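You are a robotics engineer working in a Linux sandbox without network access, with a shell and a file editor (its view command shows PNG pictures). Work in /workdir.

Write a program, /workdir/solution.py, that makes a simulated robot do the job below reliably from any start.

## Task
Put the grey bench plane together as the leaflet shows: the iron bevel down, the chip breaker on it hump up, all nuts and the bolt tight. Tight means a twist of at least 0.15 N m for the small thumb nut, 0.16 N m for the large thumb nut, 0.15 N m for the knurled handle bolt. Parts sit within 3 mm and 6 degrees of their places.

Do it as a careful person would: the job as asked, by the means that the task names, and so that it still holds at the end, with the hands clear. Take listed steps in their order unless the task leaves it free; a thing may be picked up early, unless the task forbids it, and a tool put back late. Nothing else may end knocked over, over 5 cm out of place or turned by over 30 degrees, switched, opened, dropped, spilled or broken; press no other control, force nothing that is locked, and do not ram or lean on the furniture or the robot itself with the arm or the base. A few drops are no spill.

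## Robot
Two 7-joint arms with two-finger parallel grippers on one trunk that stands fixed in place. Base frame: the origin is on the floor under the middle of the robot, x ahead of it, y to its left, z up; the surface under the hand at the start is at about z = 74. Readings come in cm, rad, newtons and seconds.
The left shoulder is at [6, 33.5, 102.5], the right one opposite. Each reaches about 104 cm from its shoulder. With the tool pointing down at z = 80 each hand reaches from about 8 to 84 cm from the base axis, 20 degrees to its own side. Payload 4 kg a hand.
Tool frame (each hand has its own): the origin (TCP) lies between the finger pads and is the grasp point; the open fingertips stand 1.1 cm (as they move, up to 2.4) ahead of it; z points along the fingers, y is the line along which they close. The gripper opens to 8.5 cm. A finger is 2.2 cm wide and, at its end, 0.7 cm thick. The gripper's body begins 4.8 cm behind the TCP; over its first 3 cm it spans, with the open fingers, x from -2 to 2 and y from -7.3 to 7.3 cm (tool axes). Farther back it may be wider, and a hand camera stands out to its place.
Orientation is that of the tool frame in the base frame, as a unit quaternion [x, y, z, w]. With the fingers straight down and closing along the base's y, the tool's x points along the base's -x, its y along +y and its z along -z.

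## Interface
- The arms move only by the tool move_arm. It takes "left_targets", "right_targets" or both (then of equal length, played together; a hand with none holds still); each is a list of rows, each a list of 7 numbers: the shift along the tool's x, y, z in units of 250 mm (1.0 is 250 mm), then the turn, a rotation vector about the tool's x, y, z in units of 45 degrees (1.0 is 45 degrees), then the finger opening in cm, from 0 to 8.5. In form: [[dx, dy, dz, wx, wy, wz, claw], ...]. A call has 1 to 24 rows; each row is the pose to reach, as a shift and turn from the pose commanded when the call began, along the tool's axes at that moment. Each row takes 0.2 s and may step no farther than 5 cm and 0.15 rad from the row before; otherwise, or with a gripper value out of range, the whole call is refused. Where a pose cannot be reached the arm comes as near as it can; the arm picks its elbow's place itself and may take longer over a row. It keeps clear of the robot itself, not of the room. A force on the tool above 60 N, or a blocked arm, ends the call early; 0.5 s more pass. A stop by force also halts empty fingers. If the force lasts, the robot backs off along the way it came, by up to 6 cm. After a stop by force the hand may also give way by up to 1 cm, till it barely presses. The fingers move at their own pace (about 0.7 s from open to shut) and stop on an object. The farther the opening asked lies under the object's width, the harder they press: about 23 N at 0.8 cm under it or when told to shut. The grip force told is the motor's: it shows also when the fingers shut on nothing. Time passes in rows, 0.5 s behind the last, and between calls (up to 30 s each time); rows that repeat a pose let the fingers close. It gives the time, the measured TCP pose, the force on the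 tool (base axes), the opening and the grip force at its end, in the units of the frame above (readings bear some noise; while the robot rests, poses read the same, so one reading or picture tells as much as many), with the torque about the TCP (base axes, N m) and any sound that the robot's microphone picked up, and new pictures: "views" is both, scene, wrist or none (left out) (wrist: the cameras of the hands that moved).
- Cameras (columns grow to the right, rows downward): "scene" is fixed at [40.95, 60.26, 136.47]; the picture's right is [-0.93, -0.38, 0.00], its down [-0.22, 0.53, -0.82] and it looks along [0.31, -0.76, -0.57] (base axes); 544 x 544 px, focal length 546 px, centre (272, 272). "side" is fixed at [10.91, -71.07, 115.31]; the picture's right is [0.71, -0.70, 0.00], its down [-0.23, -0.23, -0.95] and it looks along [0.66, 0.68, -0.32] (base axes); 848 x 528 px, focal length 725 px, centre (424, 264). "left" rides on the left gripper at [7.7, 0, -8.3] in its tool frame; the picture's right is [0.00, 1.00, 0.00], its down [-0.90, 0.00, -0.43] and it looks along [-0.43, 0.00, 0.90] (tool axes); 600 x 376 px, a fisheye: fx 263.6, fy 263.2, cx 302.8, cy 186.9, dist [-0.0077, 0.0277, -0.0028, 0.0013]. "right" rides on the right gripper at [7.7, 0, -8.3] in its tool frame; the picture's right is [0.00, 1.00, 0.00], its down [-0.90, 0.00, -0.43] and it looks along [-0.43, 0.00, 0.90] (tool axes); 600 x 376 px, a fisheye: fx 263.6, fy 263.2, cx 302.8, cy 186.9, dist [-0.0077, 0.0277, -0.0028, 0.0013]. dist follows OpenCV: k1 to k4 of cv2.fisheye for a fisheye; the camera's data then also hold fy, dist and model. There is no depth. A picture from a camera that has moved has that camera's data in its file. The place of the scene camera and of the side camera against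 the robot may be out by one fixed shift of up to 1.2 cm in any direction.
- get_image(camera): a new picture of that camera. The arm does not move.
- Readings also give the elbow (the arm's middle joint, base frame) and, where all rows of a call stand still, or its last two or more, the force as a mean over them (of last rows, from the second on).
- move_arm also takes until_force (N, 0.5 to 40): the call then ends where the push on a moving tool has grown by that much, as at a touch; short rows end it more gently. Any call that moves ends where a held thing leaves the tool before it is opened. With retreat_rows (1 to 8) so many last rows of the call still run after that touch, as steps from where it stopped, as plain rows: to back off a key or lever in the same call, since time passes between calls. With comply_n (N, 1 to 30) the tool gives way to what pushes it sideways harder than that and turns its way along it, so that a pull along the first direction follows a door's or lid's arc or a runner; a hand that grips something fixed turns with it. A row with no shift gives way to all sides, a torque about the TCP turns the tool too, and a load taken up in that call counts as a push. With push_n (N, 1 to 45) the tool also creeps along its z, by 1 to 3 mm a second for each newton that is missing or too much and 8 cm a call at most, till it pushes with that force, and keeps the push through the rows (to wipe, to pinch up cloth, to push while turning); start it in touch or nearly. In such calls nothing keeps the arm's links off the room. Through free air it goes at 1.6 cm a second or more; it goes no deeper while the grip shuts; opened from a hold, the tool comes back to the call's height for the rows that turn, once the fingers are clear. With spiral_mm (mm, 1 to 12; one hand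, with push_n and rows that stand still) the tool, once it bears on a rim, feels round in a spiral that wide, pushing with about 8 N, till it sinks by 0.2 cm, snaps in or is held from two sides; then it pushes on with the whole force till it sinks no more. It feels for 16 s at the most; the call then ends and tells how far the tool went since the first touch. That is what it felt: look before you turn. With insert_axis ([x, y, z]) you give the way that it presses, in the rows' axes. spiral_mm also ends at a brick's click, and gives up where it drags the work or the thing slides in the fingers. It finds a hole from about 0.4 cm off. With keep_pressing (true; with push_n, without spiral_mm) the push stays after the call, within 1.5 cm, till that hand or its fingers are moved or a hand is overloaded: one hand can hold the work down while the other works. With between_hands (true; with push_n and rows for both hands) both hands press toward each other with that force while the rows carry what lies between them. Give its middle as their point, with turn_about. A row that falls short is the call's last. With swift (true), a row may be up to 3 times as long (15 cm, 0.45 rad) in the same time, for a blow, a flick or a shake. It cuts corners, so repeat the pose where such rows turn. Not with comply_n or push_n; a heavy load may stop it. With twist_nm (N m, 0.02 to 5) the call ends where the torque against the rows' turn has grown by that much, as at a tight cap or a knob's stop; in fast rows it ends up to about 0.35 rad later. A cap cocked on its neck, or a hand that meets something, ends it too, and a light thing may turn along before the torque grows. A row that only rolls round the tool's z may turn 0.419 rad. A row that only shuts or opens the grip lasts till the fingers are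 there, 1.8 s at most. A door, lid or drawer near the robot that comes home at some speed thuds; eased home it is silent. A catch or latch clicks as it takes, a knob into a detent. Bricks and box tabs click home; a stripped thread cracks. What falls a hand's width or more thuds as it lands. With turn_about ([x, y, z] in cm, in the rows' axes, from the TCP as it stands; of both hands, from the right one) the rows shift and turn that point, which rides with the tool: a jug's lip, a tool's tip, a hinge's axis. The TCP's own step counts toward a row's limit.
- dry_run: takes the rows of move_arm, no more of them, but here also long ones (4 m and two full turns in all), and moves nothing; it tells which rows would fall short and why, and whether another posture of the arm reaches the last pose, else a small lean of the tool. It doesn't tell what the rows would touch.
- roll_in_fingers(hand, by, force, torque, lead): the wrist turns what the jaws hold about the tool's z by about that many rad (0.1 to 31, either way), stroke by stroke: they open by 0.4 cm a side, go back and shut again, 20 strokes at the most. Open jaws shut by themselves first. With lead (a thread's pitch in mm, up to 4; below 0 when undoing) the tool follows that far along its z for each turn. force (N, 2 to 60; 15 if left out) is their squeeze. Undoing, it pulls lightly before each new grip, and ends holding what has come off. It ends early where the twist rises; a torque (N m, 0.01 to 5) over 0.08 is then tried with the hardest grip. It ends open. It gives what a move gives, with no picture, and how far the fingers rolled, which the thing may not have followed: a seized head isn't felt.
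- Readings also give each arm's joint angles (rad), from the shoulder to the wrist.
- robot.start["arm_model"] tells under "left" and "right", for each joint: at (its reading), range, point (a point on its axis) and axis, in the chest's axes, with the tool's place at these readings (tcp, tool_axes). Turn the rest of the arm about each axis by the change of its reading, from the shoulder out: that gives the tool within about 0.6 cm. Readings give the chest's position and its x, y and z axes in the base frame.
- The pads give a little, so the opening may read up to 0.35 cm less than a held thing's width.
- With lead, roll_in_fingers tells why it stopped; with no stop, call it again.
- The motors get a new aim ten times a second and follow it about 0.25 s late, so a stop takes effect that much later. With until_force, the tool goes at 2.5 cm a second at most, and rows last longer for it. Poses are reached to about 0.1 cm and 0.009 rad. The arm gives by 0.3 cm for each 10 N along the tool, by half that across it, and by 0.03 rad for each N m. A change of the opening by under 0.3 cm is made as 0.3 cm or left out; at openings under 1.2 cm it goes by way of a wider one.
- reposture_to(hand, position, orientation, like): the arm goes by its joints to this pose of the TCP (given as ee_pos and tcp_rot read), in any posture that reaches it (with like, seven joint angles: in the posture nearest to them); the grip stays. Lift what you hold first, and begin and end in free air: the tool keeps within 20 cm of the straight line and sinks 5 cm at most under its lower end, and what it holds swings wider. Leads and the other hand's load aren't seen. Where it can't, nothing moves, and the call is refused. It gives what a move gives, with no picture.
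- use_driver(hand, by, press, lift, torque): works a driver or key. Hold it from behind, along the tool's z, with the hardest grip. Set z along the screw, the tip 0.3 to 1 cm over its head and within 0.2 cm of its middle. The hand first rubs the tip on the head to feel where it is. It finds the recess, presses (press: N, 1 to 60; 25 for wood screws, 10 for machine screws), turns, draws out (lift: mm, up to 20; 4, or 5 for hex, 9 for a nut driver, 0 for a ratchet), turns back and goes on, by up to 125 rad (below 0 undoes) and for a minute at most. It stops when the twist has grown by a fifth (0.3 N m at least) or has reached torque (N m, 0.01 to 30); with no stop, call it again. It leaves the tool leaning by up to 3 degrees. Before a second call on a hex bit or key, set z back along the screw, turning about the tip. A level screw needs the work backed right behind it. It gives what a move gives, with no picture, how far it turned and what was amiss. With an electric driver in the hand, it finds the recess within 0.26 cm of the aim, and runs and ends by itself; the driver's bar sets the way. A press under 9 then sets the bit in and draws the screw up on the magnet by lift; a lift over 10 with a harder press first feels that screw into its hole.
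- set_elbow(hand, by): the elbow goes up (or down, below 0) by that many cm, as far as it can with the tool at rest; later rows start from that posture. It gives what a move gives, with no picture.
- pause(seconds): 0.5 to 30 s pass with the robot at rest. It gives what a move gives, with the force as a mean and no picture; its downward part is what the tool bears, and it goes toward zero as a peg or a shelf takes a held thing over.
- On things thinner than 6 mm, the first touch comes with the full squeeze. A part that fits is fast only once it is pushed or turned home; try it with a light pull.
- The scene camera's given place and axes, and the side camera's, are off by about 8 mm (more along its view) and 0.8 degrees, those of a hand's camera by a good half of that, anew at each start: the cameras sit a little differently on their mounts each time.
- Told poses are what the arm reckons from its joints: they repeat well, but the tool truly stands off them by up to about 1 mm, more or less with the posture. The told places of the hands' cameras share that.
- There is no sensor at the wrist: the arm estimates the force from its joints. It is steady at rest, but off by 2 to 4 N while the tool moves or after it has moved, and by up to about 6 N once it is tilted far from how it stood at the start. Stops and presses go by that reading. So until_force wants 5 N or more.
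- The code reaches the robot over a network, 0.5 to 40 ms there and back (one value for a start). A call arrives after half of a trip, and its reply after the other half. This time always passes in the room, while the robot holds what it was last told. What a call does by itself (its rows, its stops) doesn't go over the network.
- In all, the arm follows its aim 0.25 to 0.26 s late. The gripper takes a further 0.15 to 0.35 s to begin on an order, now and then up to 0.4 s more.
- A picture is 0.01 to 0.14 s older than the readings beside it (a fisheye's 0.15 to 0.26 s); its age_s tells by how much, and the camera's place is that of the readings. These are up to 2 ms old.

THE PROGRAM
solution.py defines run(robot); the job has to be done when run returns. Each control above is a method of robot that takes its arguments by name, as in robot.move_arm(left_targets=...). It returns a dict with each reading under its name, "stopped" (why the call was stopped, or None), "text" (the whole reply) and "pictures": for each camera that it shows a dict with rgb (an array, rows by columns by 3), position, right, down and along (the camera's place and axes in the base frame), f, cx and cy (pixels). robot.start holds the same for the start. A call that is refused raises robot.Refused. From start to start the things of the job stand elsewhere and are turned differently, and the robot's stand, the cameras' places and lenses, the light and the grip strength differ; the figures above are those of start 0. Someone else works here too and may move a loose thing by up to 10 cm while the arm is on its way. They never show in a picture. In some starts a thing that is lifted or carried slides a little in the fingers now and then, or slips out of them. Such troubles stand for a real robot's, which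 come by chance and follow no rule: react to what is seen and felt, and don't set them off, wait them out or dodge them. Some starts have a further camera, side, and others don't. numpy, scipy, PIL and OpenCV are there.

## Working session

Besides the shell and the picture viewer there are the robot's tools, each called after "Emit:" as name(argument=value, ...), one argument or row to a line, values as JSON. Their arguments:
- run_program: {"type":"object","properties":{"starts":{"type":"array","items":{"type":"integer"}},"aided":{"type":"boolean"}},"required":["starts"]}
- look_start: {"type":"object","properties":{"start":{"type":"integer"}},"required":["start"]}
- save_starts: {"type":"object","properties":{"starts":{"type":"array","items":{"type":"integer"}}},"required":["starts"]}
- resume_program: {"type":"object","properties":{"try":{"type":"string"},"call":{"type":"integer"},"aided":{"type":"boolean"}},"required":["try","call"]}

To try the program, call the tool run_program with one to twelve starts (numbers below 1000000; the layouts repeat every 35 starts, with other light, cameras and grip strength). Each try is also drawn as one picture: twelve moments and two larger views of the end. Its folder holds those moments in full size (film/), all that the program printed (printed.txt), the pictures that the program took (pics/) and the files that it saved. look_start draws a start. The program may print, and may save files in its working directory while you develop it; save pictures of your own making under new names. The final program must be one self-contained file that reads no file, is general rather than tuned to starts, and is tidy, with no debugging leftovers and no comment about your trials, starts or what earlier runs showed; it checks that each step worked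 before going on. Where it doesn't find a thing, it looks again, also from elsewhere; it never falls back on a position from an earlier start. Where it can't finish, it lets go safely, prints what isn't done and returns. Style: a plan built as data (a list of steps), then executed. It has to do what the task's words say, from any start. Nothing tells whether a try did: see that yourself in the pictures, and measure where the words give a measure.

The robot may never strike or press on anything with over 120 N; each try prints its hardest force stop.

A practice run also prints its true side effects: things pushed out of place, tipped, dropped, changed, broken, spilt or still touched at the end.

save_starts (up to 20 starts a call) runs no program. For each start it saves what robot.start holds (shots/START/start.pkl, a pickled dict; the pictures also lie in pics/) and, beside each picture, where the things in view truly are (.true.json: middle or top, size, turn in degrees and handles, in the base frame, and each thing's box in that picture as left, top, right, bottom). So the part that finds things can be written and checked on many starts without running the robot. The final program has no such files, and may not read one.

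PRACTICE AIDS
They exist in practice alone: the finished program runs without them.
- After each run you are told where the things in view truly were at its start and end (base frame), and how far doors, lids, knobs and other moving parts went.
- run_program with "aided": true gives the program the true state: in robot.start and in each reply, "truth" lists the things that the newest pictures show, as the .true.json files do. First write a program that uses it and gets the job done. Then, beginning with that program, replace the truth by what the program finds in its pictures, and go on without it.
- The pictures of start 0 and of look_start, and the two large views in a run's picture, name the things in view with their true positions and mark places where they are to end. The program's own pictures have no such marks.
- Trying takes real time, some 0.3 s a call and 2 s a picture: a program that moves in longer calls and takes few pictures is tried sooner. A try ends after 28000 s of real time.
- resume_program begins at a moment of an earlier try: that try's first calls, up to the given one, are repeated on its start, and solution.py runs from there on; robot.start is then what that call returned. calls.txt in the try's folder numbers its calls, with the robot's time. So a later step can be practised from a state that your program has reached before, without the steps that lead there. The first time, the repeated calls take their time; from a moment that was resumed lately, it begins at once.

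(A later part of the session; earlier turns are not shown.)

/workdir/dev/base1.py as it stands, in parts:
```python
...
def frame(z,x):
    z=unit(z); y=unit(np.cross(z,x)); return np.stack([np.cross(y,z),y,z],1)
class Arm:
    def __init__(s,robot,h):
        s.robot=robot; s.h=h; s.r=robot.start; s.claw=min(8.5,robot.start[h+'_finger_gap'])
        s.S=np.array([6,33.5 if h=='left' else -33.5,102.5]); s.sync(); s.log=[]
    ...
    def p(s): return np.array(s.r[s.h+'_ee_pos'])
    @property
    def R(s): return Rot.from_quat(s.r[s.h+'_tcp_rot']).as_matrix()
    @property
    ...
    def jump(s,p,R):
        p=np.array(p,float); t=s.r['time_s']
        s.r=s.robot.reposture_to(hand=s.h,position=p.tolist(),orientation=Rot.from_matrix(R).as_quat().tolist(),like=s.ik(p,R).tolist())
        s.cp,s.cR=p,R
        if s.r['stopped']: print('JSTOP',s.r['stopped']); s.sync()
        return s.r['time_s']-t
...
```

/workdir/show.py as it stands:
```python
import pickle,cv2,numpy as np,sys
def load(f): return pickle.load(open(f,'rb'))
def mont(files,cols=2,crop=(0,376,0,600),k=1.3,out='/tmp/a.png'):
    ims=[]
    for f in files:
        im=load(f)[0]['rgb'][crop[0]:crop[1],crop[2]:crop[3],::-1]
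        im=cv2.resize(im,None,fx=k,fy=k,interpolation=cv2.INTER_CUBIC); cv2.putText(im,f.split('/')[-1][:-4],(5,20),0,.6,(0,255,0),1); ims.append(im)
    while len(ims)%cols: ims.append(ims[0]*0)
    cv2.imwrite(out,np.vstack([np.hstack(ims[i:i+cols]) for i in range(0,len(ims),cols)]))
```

View /tmp/a.png

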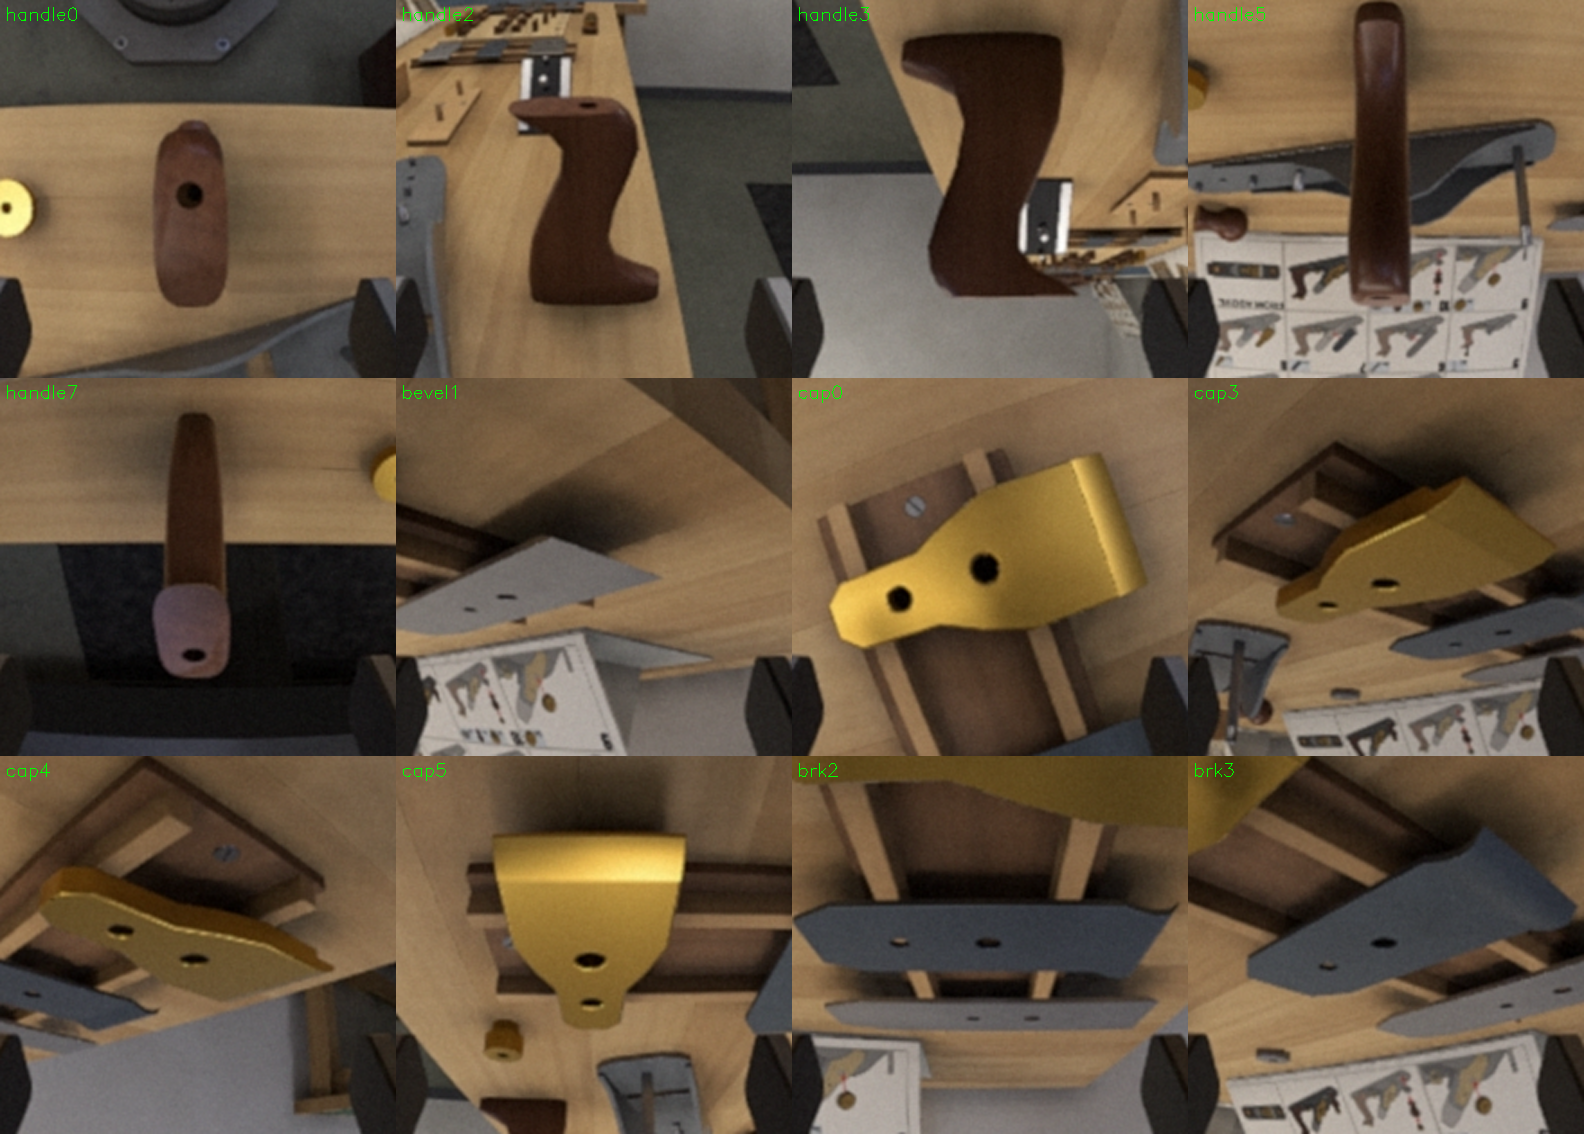

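```bash
cd /workdir; mkdir -p src
cat > src/a_geometry.py <<'E'
import cv2
import numpy as np
from scipy import ndimage
from scipy.spatial import cKDTree
from scipy.spatial.transform import Rotation


# ---------------------------------------------------------------- geometry

X, Y, Z = np.eye(3)
DEG = np.pi / 180
norm = np.linalg.norm


def unit(v):
    return v / (norm(v, axis=-1, keepdims=True) + 1e-12)


def shift(x=0.0, y=0.0, z=0.0):
    pose = np.eye(4)
    pose[:3, 3] = x, y, z
    return pose


def turn(rotvec):
    pose = np.eye(4)
    pose[:3, :3] = cv2.Rodrigues(np.array(rotvec, float))[0]
    return pose


def rotvec_of(pose):
    return Rotation.from_matrix(pose[:3, :3]).as_rotvec()


def inverse(pose):
    result = np.eye(4)
    result[:3, :3] = pose[:3, :3].T
    result[:3, 3] = -pose[:3, 3] @ pose[:3, :3]
    return result


def apply(pose, points):
    return np.asarray(points) @ pose[:3, :3].T + pose[:3, 3]


def swing(a, b):
    """The shortest rotation vector that takes direction a to direction b."""
    axis = np.cross(a, b)
    return unit(axis) * np.arctan2(norm(axis), np.dot(a, b))


def about(point, rotvec):
    """A turn about an axis through a point."""
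    return shift(*point) @ turn(rotvec) @ shift(*-np.asarray(point))
E
cat > src/b_shapes.py <<'E'


# ------------------------------------------------------------ solid models

def oval(corners=32, power=2.0):
    angle = (np.arange(corners) + 0.5) * 2 * np.pi / corners
    points = np.stack([np.cos(angle), np.sin(angle)], 1)
    return np.sign(points) * np.abs(points) ** (2 / power)


class Loft:
    """An outline swept along z through levels (z, x offset, x scale, y scale)."""

    def __init__(self, outline, levels, pose=np.eye(4), hollow=False):
        self.outline = np.array(outline, float)
        self.levels = np.array(levels, float)
        self.pose, self.hollow = pose, hollow
        z, offset, sx, sy = self.levels.T[:, :, None]
        ox, oy = self.outline.T
        self.rings = apply(pose, np.stack([offset + sx * ox, sy * oy, z + 0 * ox], -1))

    def edges(self):
        """Every mesh edge as its two ends and the normals of its two faces."""
        here, ahead = self.rings, np.roll(self.rings, -1, 1)
        side = unit(np.cross(ahead[1:] - here[:-1], here[1:] - ahead[:-1]))
        cap = np.broadcast_to(self.pose[:3, 2], side[:1].shape)
        faces = np.concatenate([-cap, -side if self.hollow else side, cap])
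        found = [np.stack([here, ahead, faces[:-1], faces[1:]], 2)]
        if not self.hollow:
            found.append(np.stack([here[:-1], here[1:], side, np.roll(side, 1, 1)], 2))
        return np.concatenate([group.reshape(-1, 4, 3) for group in found])

    def contains(self, points):
        x, y, z = apply(inverse(self.pose), points).T
        heights = self.levels[:, 0]
        offset, sx, sy = (np.interp(z, heights, column) for column in self.levels.T[1:])
        scale = 500 / np.abs(self.outline).max()
        mask = np.zeros((1024, 1024), np.uint8)
        cv2.fillPoly(mask, [np.rint(self.outline * scale + 512).astype(np.int32)], 1)
        col, row = (np.clip(np.rint(v * scale + 512), 0, 1023).astype(int)
                    for v in ((x - offset) / sx, y / sy))
        return (mask[row, col] > 0) & (z >= heights[0]) & (z <= heights[-1])


def lathe(profile, pose=np.eye(4), hollow=False):
    """A round solid from (z, radius) pairs."""
    return Loft(oval(), [(z, 0, r, r) for z, r in profile], pose, hollow)


def bore(x, radius, top):
    return lathe([(0, radius), (top, radius)], shift(x), hollow=True)


def plate(half_outline, bottom, top, pose=np.eye(4)):
    """A flat solid, symmetric in y, from (x, half width) pairs with rising x."""
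    outline = [(x, -y) for x, y in half_outline] + list(half_outline)[::-1]
    return Loft(outline, [(bottom, 0, 1, 1), (top, 0, 1, 1)], pose)


def wall(side_outline, y_from, y_to):
    """A solid with an anticlockwise (x, z) outline, drawn out along y."""
    return Loft(side_outline, [(-y_to, 0, 1, 1), (-y_from, 0, 1, 1)], turn(X * np.pi / 2))


class Shape:
    """A union of lofts: edge samples for fitting, voxels for hiding, skin for clearance."""

    CELL = 0.1

    def __init__(self, *lofts, spacing=0.2):
        edges = np.concatenate([loft.edges() for loft in lofts])
        length = norm(edges[:, 1] - edges[:, 0], axis=1)
        count = np.maximum(1, np.rint(length / spacing)).astype(int)
        start, end, self.face_a, self.face_b = np.repeat(edges, count, 0).transpose(1, 0, 2)
        part = np.concatenate([(np.arange(n) + 0.5) / n for n in count])
        self.points = start + (end - start) * part[:, None]
        self.tangents = unit(end - start)
        self.sharp = np.sum(self.face_a * self.face_b, 1) < 0.55
        self.corners = np.concatenate([loft.rings.reshape(-1, 3) for loft in lofts])
        self.low = self.corners.min(0) - 1.5 * self.CELL
        self.middle = (self.corners.min(0) + self.corners.max(0)) / 2
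        self.radius = norm(self.corners - self.middle, axis=1).max()
        self.voxels = np.zeros(self.cells(self.corners.max(0)) + 3, bool)
        for loft in lofts:
            cells = self.cells(loft.rings.reshape(-1, 3))
            cells = np.argwhere(np.ones(np.ptp(cells, axis=0) + 1, bool)) + cells.min(0)
            inside = cells[loft.contains(cells * self.CELL + self.low)]
            self.voxels[tuple(inside.T)] = not loft.hollow
        skin = np.argwhere(self.voxels & ~ndimage.binary_erosion(self.voxels))
        skin = np.random.default_rng(0).permutation(skin)
        self.skin = skin[np.unique(skin // 4, axis=0, return_index=True)[1]] * self.CELL + self.low

    def cells(self, points):
        return np.rint((points - self.low) / self.CELL).astype(int)

    def hides(self, points, eye):
        """Which points the shape hides from an eye, all in the shape's frame."""
        ray = eye - points + 1e-9
        bounds = np.array([self.low, self.low + (np.array(self.voxels.shape) - 1) * self.CELL])
        crossing = (bounds[:, None] - points) / ray
        enter = np.maximum(crossing.min(0).max(1), 0)
        leave = np.minimum(crossing.max(0).min(1), 1)
        hidden = leave > enter
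        if hidden.any():
            steps = int(((leave - enter) * norm(ray, axis=1)).max() / (1.5 * self.CELL)) + 2
            along = np.linspace(enter[hidden], leave[hidden], steps)[..., None]
            cells = self.cells(points[hidden] + along * ray[hidden])
            hidden[hidden] = self.voxels[cells[..., 0], cells[..., 1], cells[..., 2]].any(0)
        return hidden

    def contour(self, eye):
        """The edge samples that show from an eye: points, tangents and points just outside."""
        ray = unit(eye - self.points)
        a, b = np.sum(ray * self.face_a, 1), np.sum(ray * self.face_b, 1)
        keep = np.flatnonzero((a * b < 0) | (self.sharp & (np.minimum(a, b) > 0.1)))
        outside = self.points[keep] + 0.11 * unit(self.face_a[keep] + self.face_b[keep])
        shown = ~self.hides(outside, eye)
        return self.points[keep[shown]], self.tangents[keep[shown]], outside[shown]
E
cat > dev/rect.py <<'E'
import sys; sys.path.insert(0,'/workdir')
exec(open('/workdir/src/a_geometry.py').read())
from show import load
def campose(p):
    T=np.eye(4); T[:3,:3]=Rotation.from_matrix(np.stack([p['right'],p['down'],p['along']],1)).as_matrix(); T[:3,3]=p['position']; return T
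def proj(p,P,M=np.eye(4)):
    c=apply(inverse(campose(p)@M),P); r=np.hypot(c[...,0],c[...,1])+1e-9; t=np.arctan2(r,c[...,2]); k=p['dist']; t2=t*t
    s=t*(1+t2*(k[0]+t2*(k[1]+t2*(k[2]+t2*k[3]))))/r
    return np.stack([p['cx']+p['f']*c[...,0]*s,p['cy']+p['fy']*c[...,1]*s],-1)
def rect(p,T,xr,yr,k=50,M=np.eye(4),gam=1):
    xs=np.arange(xr[0]*k,xr[1]*k)/k; ys=np.arange(yr[1]*k,yr[0]*k,-1)/k
    g=np.stack([*np.meshgrid(xs,ys),np.zeros((len(ys),len(xs)))],-1)
    uv=proj(p,apply(T,g),M).astype(np.float32)
    im=cv2.remap((255*(p['rgb'][...,::-1]/255)**gam).astype(np.uint8),uv[...,0],uv[...,1],cv2.INTER_CUBIC)
    for x in range(xr[0],xr[1]):
        for y in range(yr[0],yr[1]+1): cv2.drawMarker(im,(int((x-xr[0])*k),int((yr[1]-y)*k)),(0,255,0),0,4)
        cv2.putText(im,str(x),(int((x-xr[0])*k)-6,12),0,.4,(255,255,0))
    for y in range(yr[0],yr[1]): cv2.putText(im,str(y),(2,int((yr[1]-y)*k)+4),0,.4,(255,255,0))
    return im
def tile(ims,W=1650):
    rows=[[]]
    for im in ims:
        if rows[-1] and sum(i.shape[1] for i in rows[-1])+im.shape[1]>W: rows.append([])
        rows[-1].append(im)
    R=[np.hstack([np.pad(i,((0,max(j.shape[0] for j in r)-i.shape[0]),(0,0),(0,0))) for i in r]) for r in rows]
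    w=max(r.shape[1] for r in R)
    cv2.imwrite('/tmp/a.png',np.vstack([np.pad(r,((0,0),(0,w-r.shape[1]),(0,0))) for r in R]))
def P(run,n):
    import glob
    return load(glob.glob(f'/workdir/runs/{run:03d}_*/{n}.pkl')[0])[0]
E
python3 - <<'E'
exec(open('dev/rect.py').read())
B=shift(51.5,4.8,74)@turn(Z*-101*DEG)
side=turn(X*np.pi/2)
tile([rect(P(4,'body0'),B@shift(0,0,.6),(-16,16),(-4,4)),rect(P(4,'body4'),B@shift(0,-3.1,0)@side,(-16,16),(-1,5)),
 rect(P(4,'iron0'),shift(64,30.2,75.9)@turn(Z*-90*DEG),(-9,9),(-3,3)),rect(P(4,'brk0'),shift(55,30.1,75.8)@turn(Z*-90*DEG),(-7,7),(-3,3)),
 rect(P(5,'cap0'),shift(55.5,31.6,76.5)@turn(Z*-90*DEG),(-6,6),(-3,3)),rect(P(5,'frog0'),shift(54.5,-21.8,74.6)@turn(Z*-90*DEG),(-6,8),(-3,3))])
E
```

```text
(no output)
```

View /tmp/a.png

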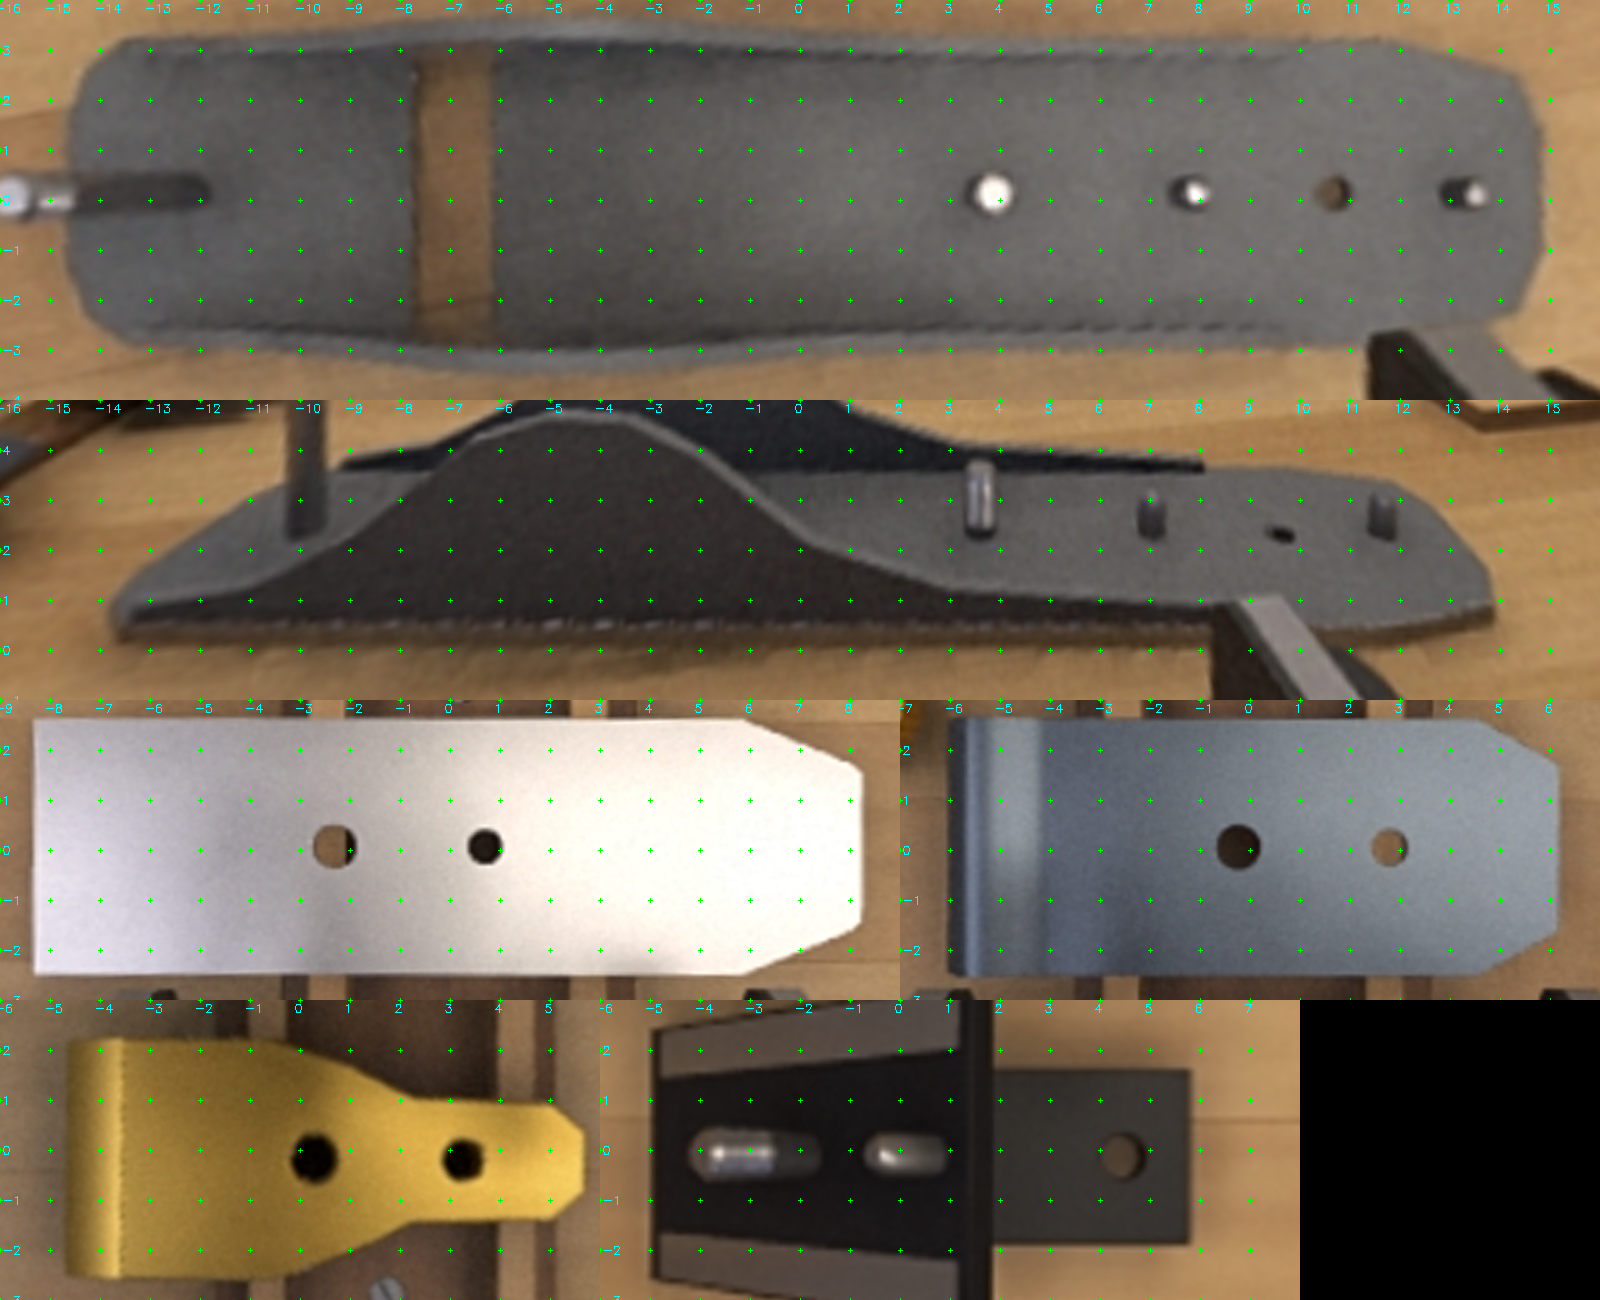

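```bash
cd /workdir; cat > src/d_vision.py <<'E'


# ------------------------------------------------------------------ vision

class Part:
    """A shape at a pose in the base frame."""

    def __init__(self, shape, pose):
        self.shape, self.pose = shape, pose

    @property
    def middle(self):
        return apply(self.pose, self.shape.middle)

    def hides(self, points, eye):
        back = inverse(self.pose)
        return self.shape.hides(apply(back, points), apply(back, eye))


class Mount:
    """How a hand camera truly sits, relative to its told place."""

    def __init__(self):
        self.pose = np.eye(4)


def sample(image, pixels, interpolation=cv2.INTER_LINEAR):
    grid = pixels.reshape(-1, pixels.shape[-2], 2).astype(np.float32)
    values = cv2.remap(image, grid, None, interpolation)
    return values.reshape(pixels.shape[:-1] + image.shape[2:])


class View:
    """A picture from a hand camera."""

    def __init__(self, picture, mount, tool, gap):
        self.lens, self.mount = picture, mount
        axes = np.stack([picture["right"], picture["down"], picture["along"]], 1)
        self.told = shift(*picture["position"]) @ turn(rotvec_of(axes))
        self.image = cv2.GaussianBlur(np.float32(picture["rgb"]), (0, 0), 0.5)
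        self.usable = self.free_of_hand(tool, gap)

    @property
    def pose(self):
        return self.told @ self.mount.pose

    def project(self, points):
        x, y, z = np.moveaxis(apply(inverse(self.pose), points), -1, 0)
        lens, radius = self.lens, np.hypot(x, y) + 1e-9
        angle = np.minimum(np.arctan2(radius, z), 1.5)
        if lens.get("model") == "fisheye":
            scale = angle * np.polyval([*lens["dist"][::-1], 1], angle ** 2) / radius
        else:
            scale = np.tan(angle) / radius
        return np.stack([lens["cx"] + lens["f"] * x * scale,
                         lens["cy"] + lens.get("fy", lens["f"]) * y * scale], -1)

    def free_of_hand(self, tool, gap):
        """The pixels inside the lens's circle that the gripper does not cover."""
        mask = np.zeros(self.image.shape[:2], np.uint8)
        centre = round(self.lens["cx"]), round(self.lens["cy"])
        cv2.circle(mask, centre, int(0.48 * mask.shape[1]), 1, -1)
        mask[[0, 1, -2, -1]] = 0
        for corners in finger_hulls(gap):
            pixels = np.rint(self.project(apply(tool, corners))).astype(np.int32)
            cv2.fillConvexPoly(mask, cv2.convexHull(pixels), 0)
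        return cv2.erode(mask, np.ones((5, 5), np.uint8))

    def shows(self, pixels):
        return sample(self.usable, pixels, cv2.INTER_NEAREST) > 0


class Outline:
    """The visible edge samples of one part in one view."""

    STEP = 0.5

    def __init__(self, view, part, others=()):
        self.view, self.part = view, part
        eye = view.pose[:3, 3]
        points, tangents, outside = part.shape.contour(apply(inverse(part.pose), eye))
        pixels = view.project(apply(part.pose, points))
        keep = np.zeros(len(points), bool)
        if len(points):
            keep[np.unique(np.floor(pixels / 2.5) @ [1, 4096], return_index=True)[1]] = True
            keep &= view.shows(pixels)
        for other in others:
            if other is not part and keep.any():
                keep[keep] = ~other.hides(apply(part.pose, outside[keep]), eye)
        self.points, self.tangents = points[keep], tangents[keep]

    def __len__(self):
        return len(self.points)

    def match(self, reach):
        """For each sample: pixels to the nearest clear edge, trust in it, and pixels per cm."""
        view, pose = self.view, self.part.pose
        world = apply(pose, self.points)
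        pixels = view.project(world)
        slope = np.stack([view.project(world + 0.01 * a) - pixels for a in (X, Y, Z)], 2) / 0.01
        along = unit(np.einsum("nij,nj->ni", slope, self.tangents @ pose[:3, :3].T))
        across = along[:, ::-1] * [-1, 1]
        offsets = np.arange(-reach - 1, reach + 1.01, self.STEP)
        line = pixels[:, None] + offsets[:, None] * across[:, None]
        a, b, c = (sample(view.image, line + k * along[:, None], cv2.INTER_CUBIC)
                   for k in (-1.2, 0, 1.2))
        mean = (a + b + c) / 3
        contrast = norm(mean[:, 2:] - mean[:, :-2], axis=2)
        askew = norm(c - a, axis=2)[:, 2:-2] / 2.4
        left, peak, right = contrast[:, :-2], contrast[:, 1:-1], contrast[:, 2:]
        offsets = offsets[2:-2]
        trust = np.clip((peak - 1.5 * askew - 2) / 8, 0, 1) * (peak > left) * (peak >= right)
        merit = trust * np.sqrt(peak) * np.exp(-0.8 * (offsets / reach) ** 2)
        best = np.arange(len(self)), merit.argmax(1)
        bend = np.maximum(2 * peak[best] - left[best] - right[best], 1e-6)
        fine = np.clip((right[best] - left[best]) / (2 * bend), -0.5, 0.5)
        miss = offsets[best[1]] + self.STEP * fine
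        return miss, trust[best], np.einsum("ni,nij->nj", across, slope)


def outlines(views, parts, others=()):
    found = (Outline(view, part, [*parts, *others]) for view in views for part in parts)
    return [outline for outline in found if len(outline) >= 8]


def fit(views, parts, freedom, reaches, others=()):
    """Move parts and mounts until the model edges lie on the picture edges.

    freedom maps each movable thing to (frame, spread): how far it may shift along and turn
    about that frame's axes. A mount's frame is the camera's own, given as None."""
    things = list(freedom)
    stiffness = 1 / np.concatenate([freedom[thing][1] for thing in things]) ** 2
    moved = np.zeros(len(stiffness))
    for reach in reaches:
        seen = outlines(views, parts, others)
        for _ in range(3):
            normal, pull = np.diag(stiffness), -stiffness * moved
            for outline in seen:
                miss, trust, slope = outline.match(reach)
                world = apply(outline.part.pose, outline.points)
                rows = np.zeros((len(miss), len(moved)))
                for thing in (outline.part, outline.view.mount):
                    if thing in freedom:
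                        frame, sign = freedom[thing][0], 1
                        if frame is None:
                            frame, sign = outline.view.pose, -1
                        first = 6 * things.index(thing)
                        lever = np.cross(world - frame[:3, 3], slope)
                        rows[:, first:first + 3] = sign * slope @ frame[:3, :3]
                        rows[:, first + 3:first + 6] = sign * lever @ frame[:3, :3]
                weight = trust / (reach ** 2 + 12 * miss ** 2)
                normal += rows.T @ (rows * weight[:, None])
                pull += rows.T @ (miss * weight)
            step = np.linalg.solve(normal, pull)
            moved += step
            for thing, change in zip(things, step.reshape(-1, 6)):
                frame, motion = freedom[thing][0], shift(*change[:3]) @ turn(change[3:])
                if frame is None:
                    thing.pose = thing.pose @ motion
                else:
                    thing.pose = frame @ motion @ inverse(frame) @ thing.pose


def edge_support(views, part, others=()):
    """The share of a part's visible model edges that the pictures confirm."""
    hits = total = 0
    for outline in outlines(views, [part], others):
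        miss, trust, _ = outline.match(1.5)
        hits += np.sum(trust * (np.abs(miss) < 1.2))
        total += len(outline)
    return hits / (total + 5)
E
cat > dev/sf.py <<'E'
# shape fitting (development only)
exec(open('/workdir/dev/rect.py').read())
exec(open('/workdir/src/b_shapes.py').read())
exec(open('/workdir/src/d_vision.py').read())
import glob,pickle,time
np.set_printoptions(suppress=True,linewidth=200,precision=3)
def box(lo,hi): return np.array([[x,y,z] for x in (lo[0],hi[0]) for y in (lo[1],hi[1]) for z in (lo[2],hi[2])])
def finger_hulls(gap):
    return [box((-1.2,gap/2-.2,-2.7),(1.2,gap/2+1.5,1.4))*[1,s,1] for s in (1,-1)]+[box((-2,2,-6),(2,7.3,-2.7))*[1,s,1] for s in (1,-1)]
def toolpose(r,h): return shift(*r[h+'_ee_pos'])@turn(Rotation.from_quat(r[h+'_tcp_rot']).as_rotvec())
def V(run,n,mount,h):
    p,r,_=load(glob.glob(f'/workdir/runs/{run:03d}_*/{n}.pkl')[0]); v=View(p,mount,toolpose(r,h),r[h+'_finger_gap']); v.name=n; v.tool=toolpose(r,h); v.gap=r[h+'_finger_gap']; return v
def at(x,y,z,yaw): return shift(x,y,z)@turn(Z*yaw*DEG)
def overlay(v,parts,k=3,pad=12,others=(),gam=.7):
    os_=outlines([v],parts,others)
    if not os_: return np.zeros((10,10,3),np.uint8)
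    px=np.vstack([v.project(apply(o.part.pose,o.points)) for o in os_])
    lo=np.maximum(px.min(0)-pad,0).astype(int); hi=(px.max(0)+pad).astype(int)
    im=cv2.resize((255*(v.lens['rgb'][lo[1]:hi[1],lo[0]:hi[0],::-1]/255)**gam).astype(np.uint8),None,fx=k,fy=k,interpolation=cv2.INTER_CUBIC)
    for o in os_:
        m,t,_=o.match(1.5)
        for q,mm,tt in zip(v.project(apply(o.part.pose,o.points)),m,t):
            cv2.circle(im,tuple(np.rint((q-lo+.5)*k-.5).astype(int)),1,(0,255,0) if tt>.3 and abs(mm)<1.2 else (0,0,255),-1)
    return im
FLAT=np.array([2,2,.5,1e-4,1e-4,.3]); MOUNT=np.array([.5,.5,.5,.01,.01,.01])
def shapefit(sets,make,prm,free,reaches=(3,2,1.5),sig=.3):
    """sets: list of (views, part, others, freedom, extra parts)"""
    def E(p): return np.concatenate([l.edges() for l in make(**p)])
    for reach in reaches:
        sh=Shape(*make(**prm)); e0=E(prm)
        cnt=np.maximum(1,np.rint(norm(e0[:,1]-e0[:,0],axis=1)/.2)).astype(int); fr=np.concatenate([(np.arange(n)+.5)/n for n in cnt])[:,None]
        dP=[]
        for k in free:
            d=np.repeat(E({**prm,k:prm[k]+1e-3})-e0,cnt,0)/1e-3; dP.append(d[:,0]*(1-fr)+d[:,1]*fr)
        dP=np.stack(dP,2); tree=cKDTree(sh.points); n=len(free); N=n+3*len(sets)
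        H=np.eye(N)/sig**2; b=np.zeros(N); res=[]
        for si,(views,part,others,freedom,extra) in enumerate(sets):
            part.shape=sh; fit(views,[part,*extra],freedom,[reach],others)
            for o in outlines(views,[part],others):
                m,t,s=o.match(reach); s=s@part.pose[:3,:3]; J=np.zeros((len(m),N))
                J[:,:n]=np.einsum('ni,nik->nk',s,dP[tree.query(o.points)[1]]); J[:,n+3*si:n+3*si+2]=s[:,:2]; J[:,n+3*si+2]=np.cross(o.points,s)[:,2]
                w=t/(reach**2+12*m*m)*4; H+=J.T@(J*w[:,None]); b+=J.T@(m*w); res+=list(m[t>.5])
        x=np.linalg.solve(H,b)
        for k,d in zip(free,x): prm[k]+=d
        for si,s in enumerate(sets): d=x[n+3*si:][:3]; s[1].pose=s[1].pose@shift(d[0],d[1])@turn(Z*d[2])
    for s in sets: s[1].shape=Shape(*make(**prm))
    print('med res',np.median(np.abs(res)).round(3),{k:round(float(v),3) for k,v in prm.items()})
E
cat > dev/m1.py <<'E'
exec(open('/workdir/dev/sf.py').read())
def stud(x,r,z0,z1,c=.1,cr=None,pose=None): return lathe([(z0,r),(z1-c,r),(z1,r-(cr or c))],shift(x) if pose is None else pose)
def mk_body(t,w,m0,m1,fx,fr,fz,sx,sr,sz,p1,p2,pr,pz,hx,hr,wi,w0,w1,w2,w3,x1,x2,x3,x4,**c):
    xs=[-13.3,-11,-9,-7,-6,-4.7,-3.5,-2,0,3,9.7]
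    cheek=[(9.7,0.1)]+[(x,c[f'c{i}']) for i,x in enumerate(xs)][::-1]+[(-13.3,.1)]
    return [plate([(-14.8,w0),(x1,w1),(x2,w),(x3,w),(x4,w2),(14.8,w3)],0,t),wall(cheek,wi,w-.01),wall(cheek,-w+.01,-wi),
      Loft([(m0,-wi),(m1,-wi),(m1,wi),(m0,wi)],[(0,0,1,1),(t,0,1,1)],hollow=True),
      stud(fx,fr,t,fz),stud(sx,sr,t,sz),stud(p1,pr,t,pz,.25,.13),stud(p2,pr,t,pz,.25,.13),bore(hx,hr,t)]
pb=dict(t=.5,w=3.1,m0=-7.7,m1=-6.2,fx=-12.2,fr=.38,fz=7.2,sx=3.7,sr=.38,sz=2.3,p1=7.7,p2=13.1,pr=.3,pz=1.5,hx=10.6,hr=.35,wi=2.75,w0=1.2,w1=2.4,w2=2.35,w3=1.1,x1=-14.4,x2=-13.4,x3=11.9,x4=14.3)
pb.update({f'c{i}':z for i,z in enumerate([.8,1.2,2.2,3.8,4.3,4.6,4.5,3.7,2.1,1.1,.8])})
def mk_iron(t,w,x0,x1,x2,w2,r1,r2,h): return [plate([(x0+.5,w),(x1,w),(x2,w2)],0,t),wall([(x0+.55,0.),(x0+.55,t),(x0,t)],-w,w),bore(0,r1,t),bore(h,r2,t)]
def mk_iron(t,w,x0,x1,x2,w2,r1,r2,h): return [plate([(x0,w),(x1,w),(x2,w2)],0,t),bore(0,r1,t),bore(h,r2,t)]
pi=dict(t=.28,w=2.55,x0=-6,x1=8.2,x2=10.5,w2=1.55,r1=.44,r2=.36,h=3)
pk=dict(t=.2,w=2.55,x0=-5.8,x1=4.8,x2=6.4,w2=1.65,r1=.44,r2=.36,h=3)
def mk_cap(t,w,x0,xn,x1,x2,w2,x3,w3,x4,w4,x5,w5,r1,r2,h,zn): return [plate([(xn,w),(x1,w),(x2,w2),(x3,w3),(x4,w4),(x5,w5)],0,t),wall([(x0,0),(xn+.1,0),(xn+.1,t-.02),((x0+xn)/2,.7),(x0,zn)],-w,w),bore(0,r1,t),bore(h,r2,t)]
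pc=dict(t=.85,w=2.4,x0=-5,xn=-3.8,x1=-.7,x2=.7,w2=1.85,x3=2,w3=1.2,x4=4.7,w4=1.15,x5=5.4,w5=.55,r1=.45,r2=.38,h=3,zn=.3)
if __name__=='__main__':
    m5=Mount(); v5=[V(4,n,m5,'left') for n in 'body0 body1 body2 body3 body4 body7 toe0 toe2 heel0 heel2 rack0 rack4 iron0 brk0'.split()]
    m18=Mount(); v18=[V(5,n,m18,'left') for n in 'cap0 cap1 cap3 cap4 cap5 cap6 brk1 brk2 brk3 brk4 bevel1 handle0 handle1 handle8'.split()]
    t0=time.time(); Sb,Si,Sk,Sc=Shape(*mk_body(**pb)),Shape(*mk_iron(**pi)),Shape(*mk_iron(**pk)),Shape(*mk_cap(**pc)); print(time.time()-t0)
    A=[Part(Sb,at(51.5,4.8,74,-101)),Part(Si,at(64,32.45,75.6,-90)),Part(Sk,at(55,30.4,75.6,-90)),Part(Sc,at(47.6,30.4,75.6,-92))]
    B=[Part(Sb,at(62.2,2.9,74,-74)),Part(Si,at(74,32.45,75.6,-90)),Part(Sk,at(65,30.4,75.6,-90)),Part(Sc,at(55.5,31.8,75.6,-90))]
    def fr(ps,m): return {**{p:(shift(*p.middle),FLAT) for p in ps},m:(None,MOUNT)}
    for rep in range(2):
        for vs,ps,m in ((v5,A,m5),(v18,B,m18)):
            t0=time.time(); fit(vs,ps,fr(ps,m),[10,7,4,2] if rep==0 else [2,1.5]); print(time.time()-t0,m.pose[:3,3],rotvec_of(m.pose),[(p.pose[:3,3],(rotvec_of(p.pose)[2]/DEG).round(2)) for p in ps])
        for i,(mk,p) in enumerate(((mk_body,pb),(mk_iron,pi),(mk_iron,pk),(mk_cap,pc))):
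            shapefit([(vs,ps[i],ps,{ps[i]:(shift(*ps[i].middle),FLAT)},[]) for vs,ps in ((v5,A),(v18,B))[:1 if i==0 else 2]],mk,p,list(p),(3,2,2,1.5))
    pickle.dump((m5.pose,m18.pose,[p.pose for p in A],[p.pose for p in B],pb,pi,pk,pc),open('dev/m1.pkl','wb'))
    tile([overlay(v5[i],[A[0]],2.3) for i in (3,4,8,6)]+[overlay(v18[i],[B[3]],2) for i in (0,2,3)])
E
python3 dev/m1.py
```

```text
0.25583696365356445
2.221294403076172 [0.041 0.051 0.113] [-0.002 -0.002 -0.002] [(array([51.515,  4.805, 73.94 ]), np.float64(-100.98)), (array([63.995, 32.509, 75.528]), np.float64(-90.02)), (array([54.963, 30.385, 75.587]), np.float64(-89.96)), (array([47.597, 30.279, 75.561]), np.float64(-92.04))]
2.4265081882476807 [ 0.428 -0.204  0.364] [-0.01  -0.002 -0.002] [(array([62.305,  2.788, 73.813]), np.float64(-74.18)), (array([74.312, 32.34 , 75.367]), np.float64(-89.95)), (array([65.171, 30.281, 75.429]), np.float64(-90.16)), (array([55.623, 31.672, 75.446]), np.float64(-90.6))]
med res 0.266 {'t': 0.503, 'w': 3.106, 'm0': -7.81, 'm1': -6.259, 'fx': -12.233, 'fr': 0.373, 'fz': 7.235, 'sx': 3.563, 'sr': 0.293, 'sz': 2.09, 'p1': 7.565, 'p2': 12.957, 'pr': 0.305, 'pz': 1.443, 'hx': 10.596, 'hr': 0.338, 'wi': 2.694, 'w0': 1.406, 'w1': 2.487, 'w2': 2.399, 'w3': 1.157, 'x1': -14.4, 'x2': -13.589, 'x3': 11.804, 'x4': 14.249, 'c0': 0.79, 'c1': 1.182, 'c2': 2.161, 'c3': 3.81, 'c4': 4.325, 'c5': 4.591, 'c6': 4.485, 'c7': 3.753, 'c8': 2.11, 'c9': 1.137, 'c10': 0.753}
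med res 0.339 {'t': 0.226, 'w': 2.551, 'x0': -6.003, 'x1': 8.15, 'x2': 10.53, 'w2': 1.552, 'r1': 0.45, 'r2': 0.348, 'h': 3.016}
med res 0.429 {'t': 0.172, 'w': 2.556, 'x0': -5.816, 'x1': 4.765, 'x2': 6.355, 'w2': 1.643, 'r1': 0.432, 'r2': 0.369, 'h': 3.034}
med res 0.468 {'t': 0.843, 'w': 2.412, 'x0': -5.104, 'xn': -3.91, 'x1': -0.788, 'x2': 0.694, 'w2': 1.888, 'x3': 1.955, 'w3': 1.262, 'x4': 4.765, 'w4': 1.159, 'x5': 5.411, 'w5': 0.554, 'r1': 0.468, 'r2': 0.395, 'h': 2.984, 'zn': 0.42}
0.779127836227417 [0.045 0.054 0.116] [-0.002 -0.002 -0.002] [(array([51.502,  4.765, 73.952]), np.float64(-101.01)), (array([63.995, 32.513, 75.572]), np.float64(-90.04)), (array([54.964, 30.357, 75.613]), np.float64(-89.97)), (array([47.599, 30.259, 75.564]), np.float64(-92.2))]
1.0012710094451904 [ 0.423 -0.226  0.382] [-0.011 -0.002 -0.002] [(array([62.337,  2.775, 73.805]), np.float64(-74.04)), (array([74.315, 32.374, 75.384]), np.float64(-89.98)), (array([65.17 , 30.253, 75.441]), np.float64(-90.13)), (array([55.657, 31.612, 75.411]), np.float64(-90.34))]
med res 0.262 {'t': 0.5, 'w': 3.105, 'm0': -7.813, 'm1': -6.261, 'fx': -12.228, 'fr': 0.373, 'fz': 7.243, 'sx': 3.56, 'sr': 0.288, 'sz': 2.089, 'p1': 7.56, 'p2': 12.964, 'pr': 0.304, 'pz': 1.408, 'hx': 10.601, 'hr': 0.341, 'wi': 2.692, 'w0': 1.416, 'w1': 2.482, 'w2': 2.402, 'w3': 1.201, 'x1': -14.4, 'x2': -13.607, 'x3': 11.806, 'x4': 14.235, 'c0': 0.787, 'c1': 1.18, 'c2': 2.158, 'c3': 3.801, 'c4': 4.324, 'c5': 4.588, 'c6': 4.484, 'c7': 3.753, 'c8': 2.11, 'c9': 1.137, 'c10': 0.75}
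med res 0.353 {'t': 0.205, 'w': 2.551, 'x0': -5.991, 'x1': 8.154, 'x2': 10.533, 'w2': 1.557, 'r1': 0.456, 'r2': 0.347, 'h': 3.025}
med res 0.434 {'t': 0.141, 'w': 2.556, 'x0': -5.816, 'x1': 4.765, 'x2': 6.351, 'w2': 1.648, 'r1': 0.433, 'r2': 0.366, 'h': 3.037}
med res 0.425 {'t': 0.844, 'w': 2.414, 'x0': -5.114, 'xn': -3.939, 'x1': -0.792, 'x2': 0.719, 'w2': 1.888, 'x3': 1.955, 'w3': 1.263, 'x4': 4.797, 'w4': 1.16, 'x5': 5.418, 'w5': 0.549, 'r1': 0.467, 'r2': 0.396, 'h': 2.983, 'zn': 0.438}
```

View /tmp/a.png

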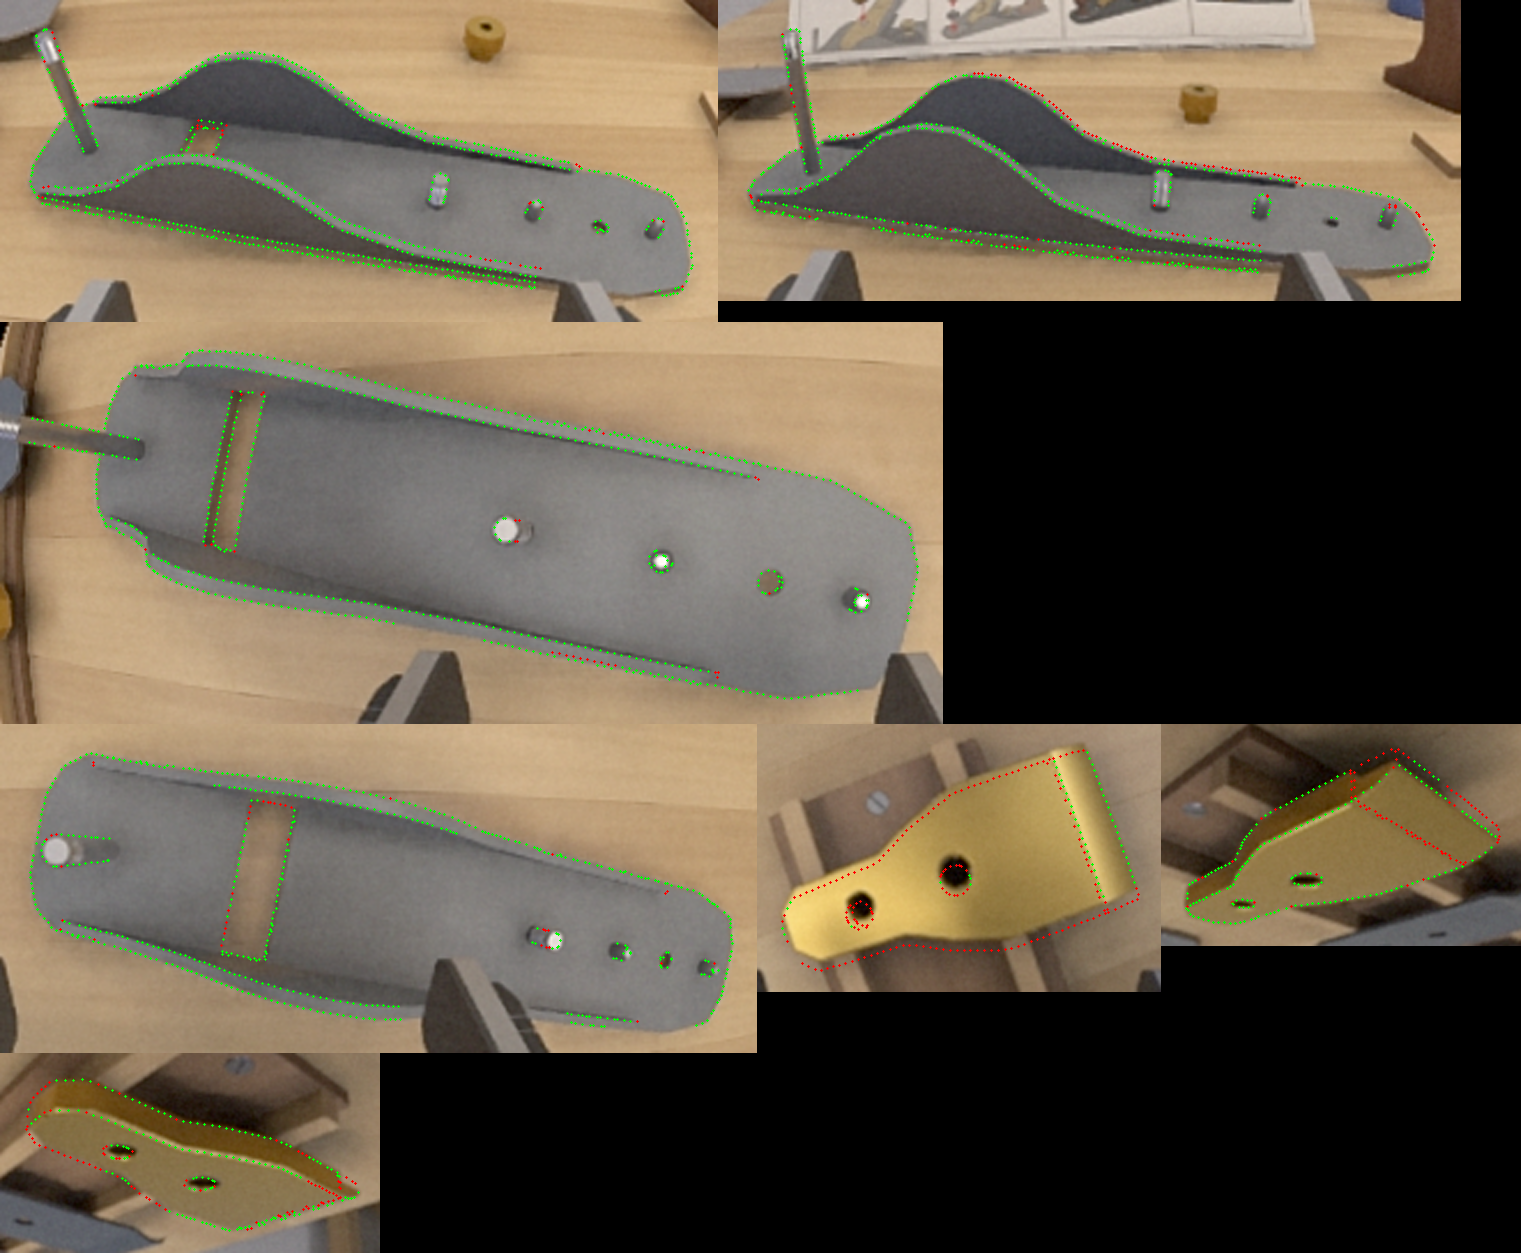

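```bash
cd /workdir; cat > dev/m2.py <<'E'
__name__='x'; exec(open('/workdir/dev/m1.py').read())
M5,M18,PA,PB,pb,pi,pk,pc=pickle.load(open('dev/m1.pkl','rb'))
S=Shape(*mk_body(**pb)),Shape(*mk_iron(**pi)),Shape(*mk_iron(**pk)),Shape(*mk_cap(**pc))
PB=[at(62.2,2.9,74,-74),at(74,32.5,75.6,-90),at(65,30.38,75.6,-90),at(55.5,31.75,75.6,-90.3)]
for run,names,M,PP in ((4,'body0 body1 body2 body3 body4 body7 toe0 toe2 heel0 heel2 rack0 rack4 iron0 brk0',M5,PA),(5,'cap0 cap1 cap3 cap4 cap5 cap6 brk1 brk2 brk3 brk4 bevel1 handle0 handle1 handle8',np.eye(4),PB)):
    ps=[Part(s,p) for s,p in zip(S,PP)]
    for n in names.split():
        m=Mount(); m.pose=M; v=V(run,n,m,'left'); fit([v],ps,{m:(None,MOUNT)},[12,8,5,3,2,1.5])
        c=np.array([0,0,18.]); print(n,m.pose[:3,3],rotvec_of(m.pose),'at18',apply(m.pose,c)-c,[round(edge_support([v],p,ps),2).item() for p in ps])
E
python3 dev/m2.py
```

```text
body0 [0.09  0.089 0.154] [-0.002 -0.005 -0.002] at18 [0.002 0.117 0.154] [0.8799999952316284, 0.9100000262260437, 0.8299999833106995, 0.8199999928474426]Traceback (most recent call last):
  File "/workdir/dev/m2.py", line 9, in <module>
    c=np.array([0,0,18.]); print(n,m.pose[:3,3],rotvec_of(m.pose),'at18',apply(m.pose,c)-c,[round(edge_support([v],p,ps),2).item() for p in ps])
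                                                                                            ^^^^^^^^^^^^^^^^^^^^^^^^^^^^^^^^^^^^
AttributeError: 'float' object has no attribute 'item'
```

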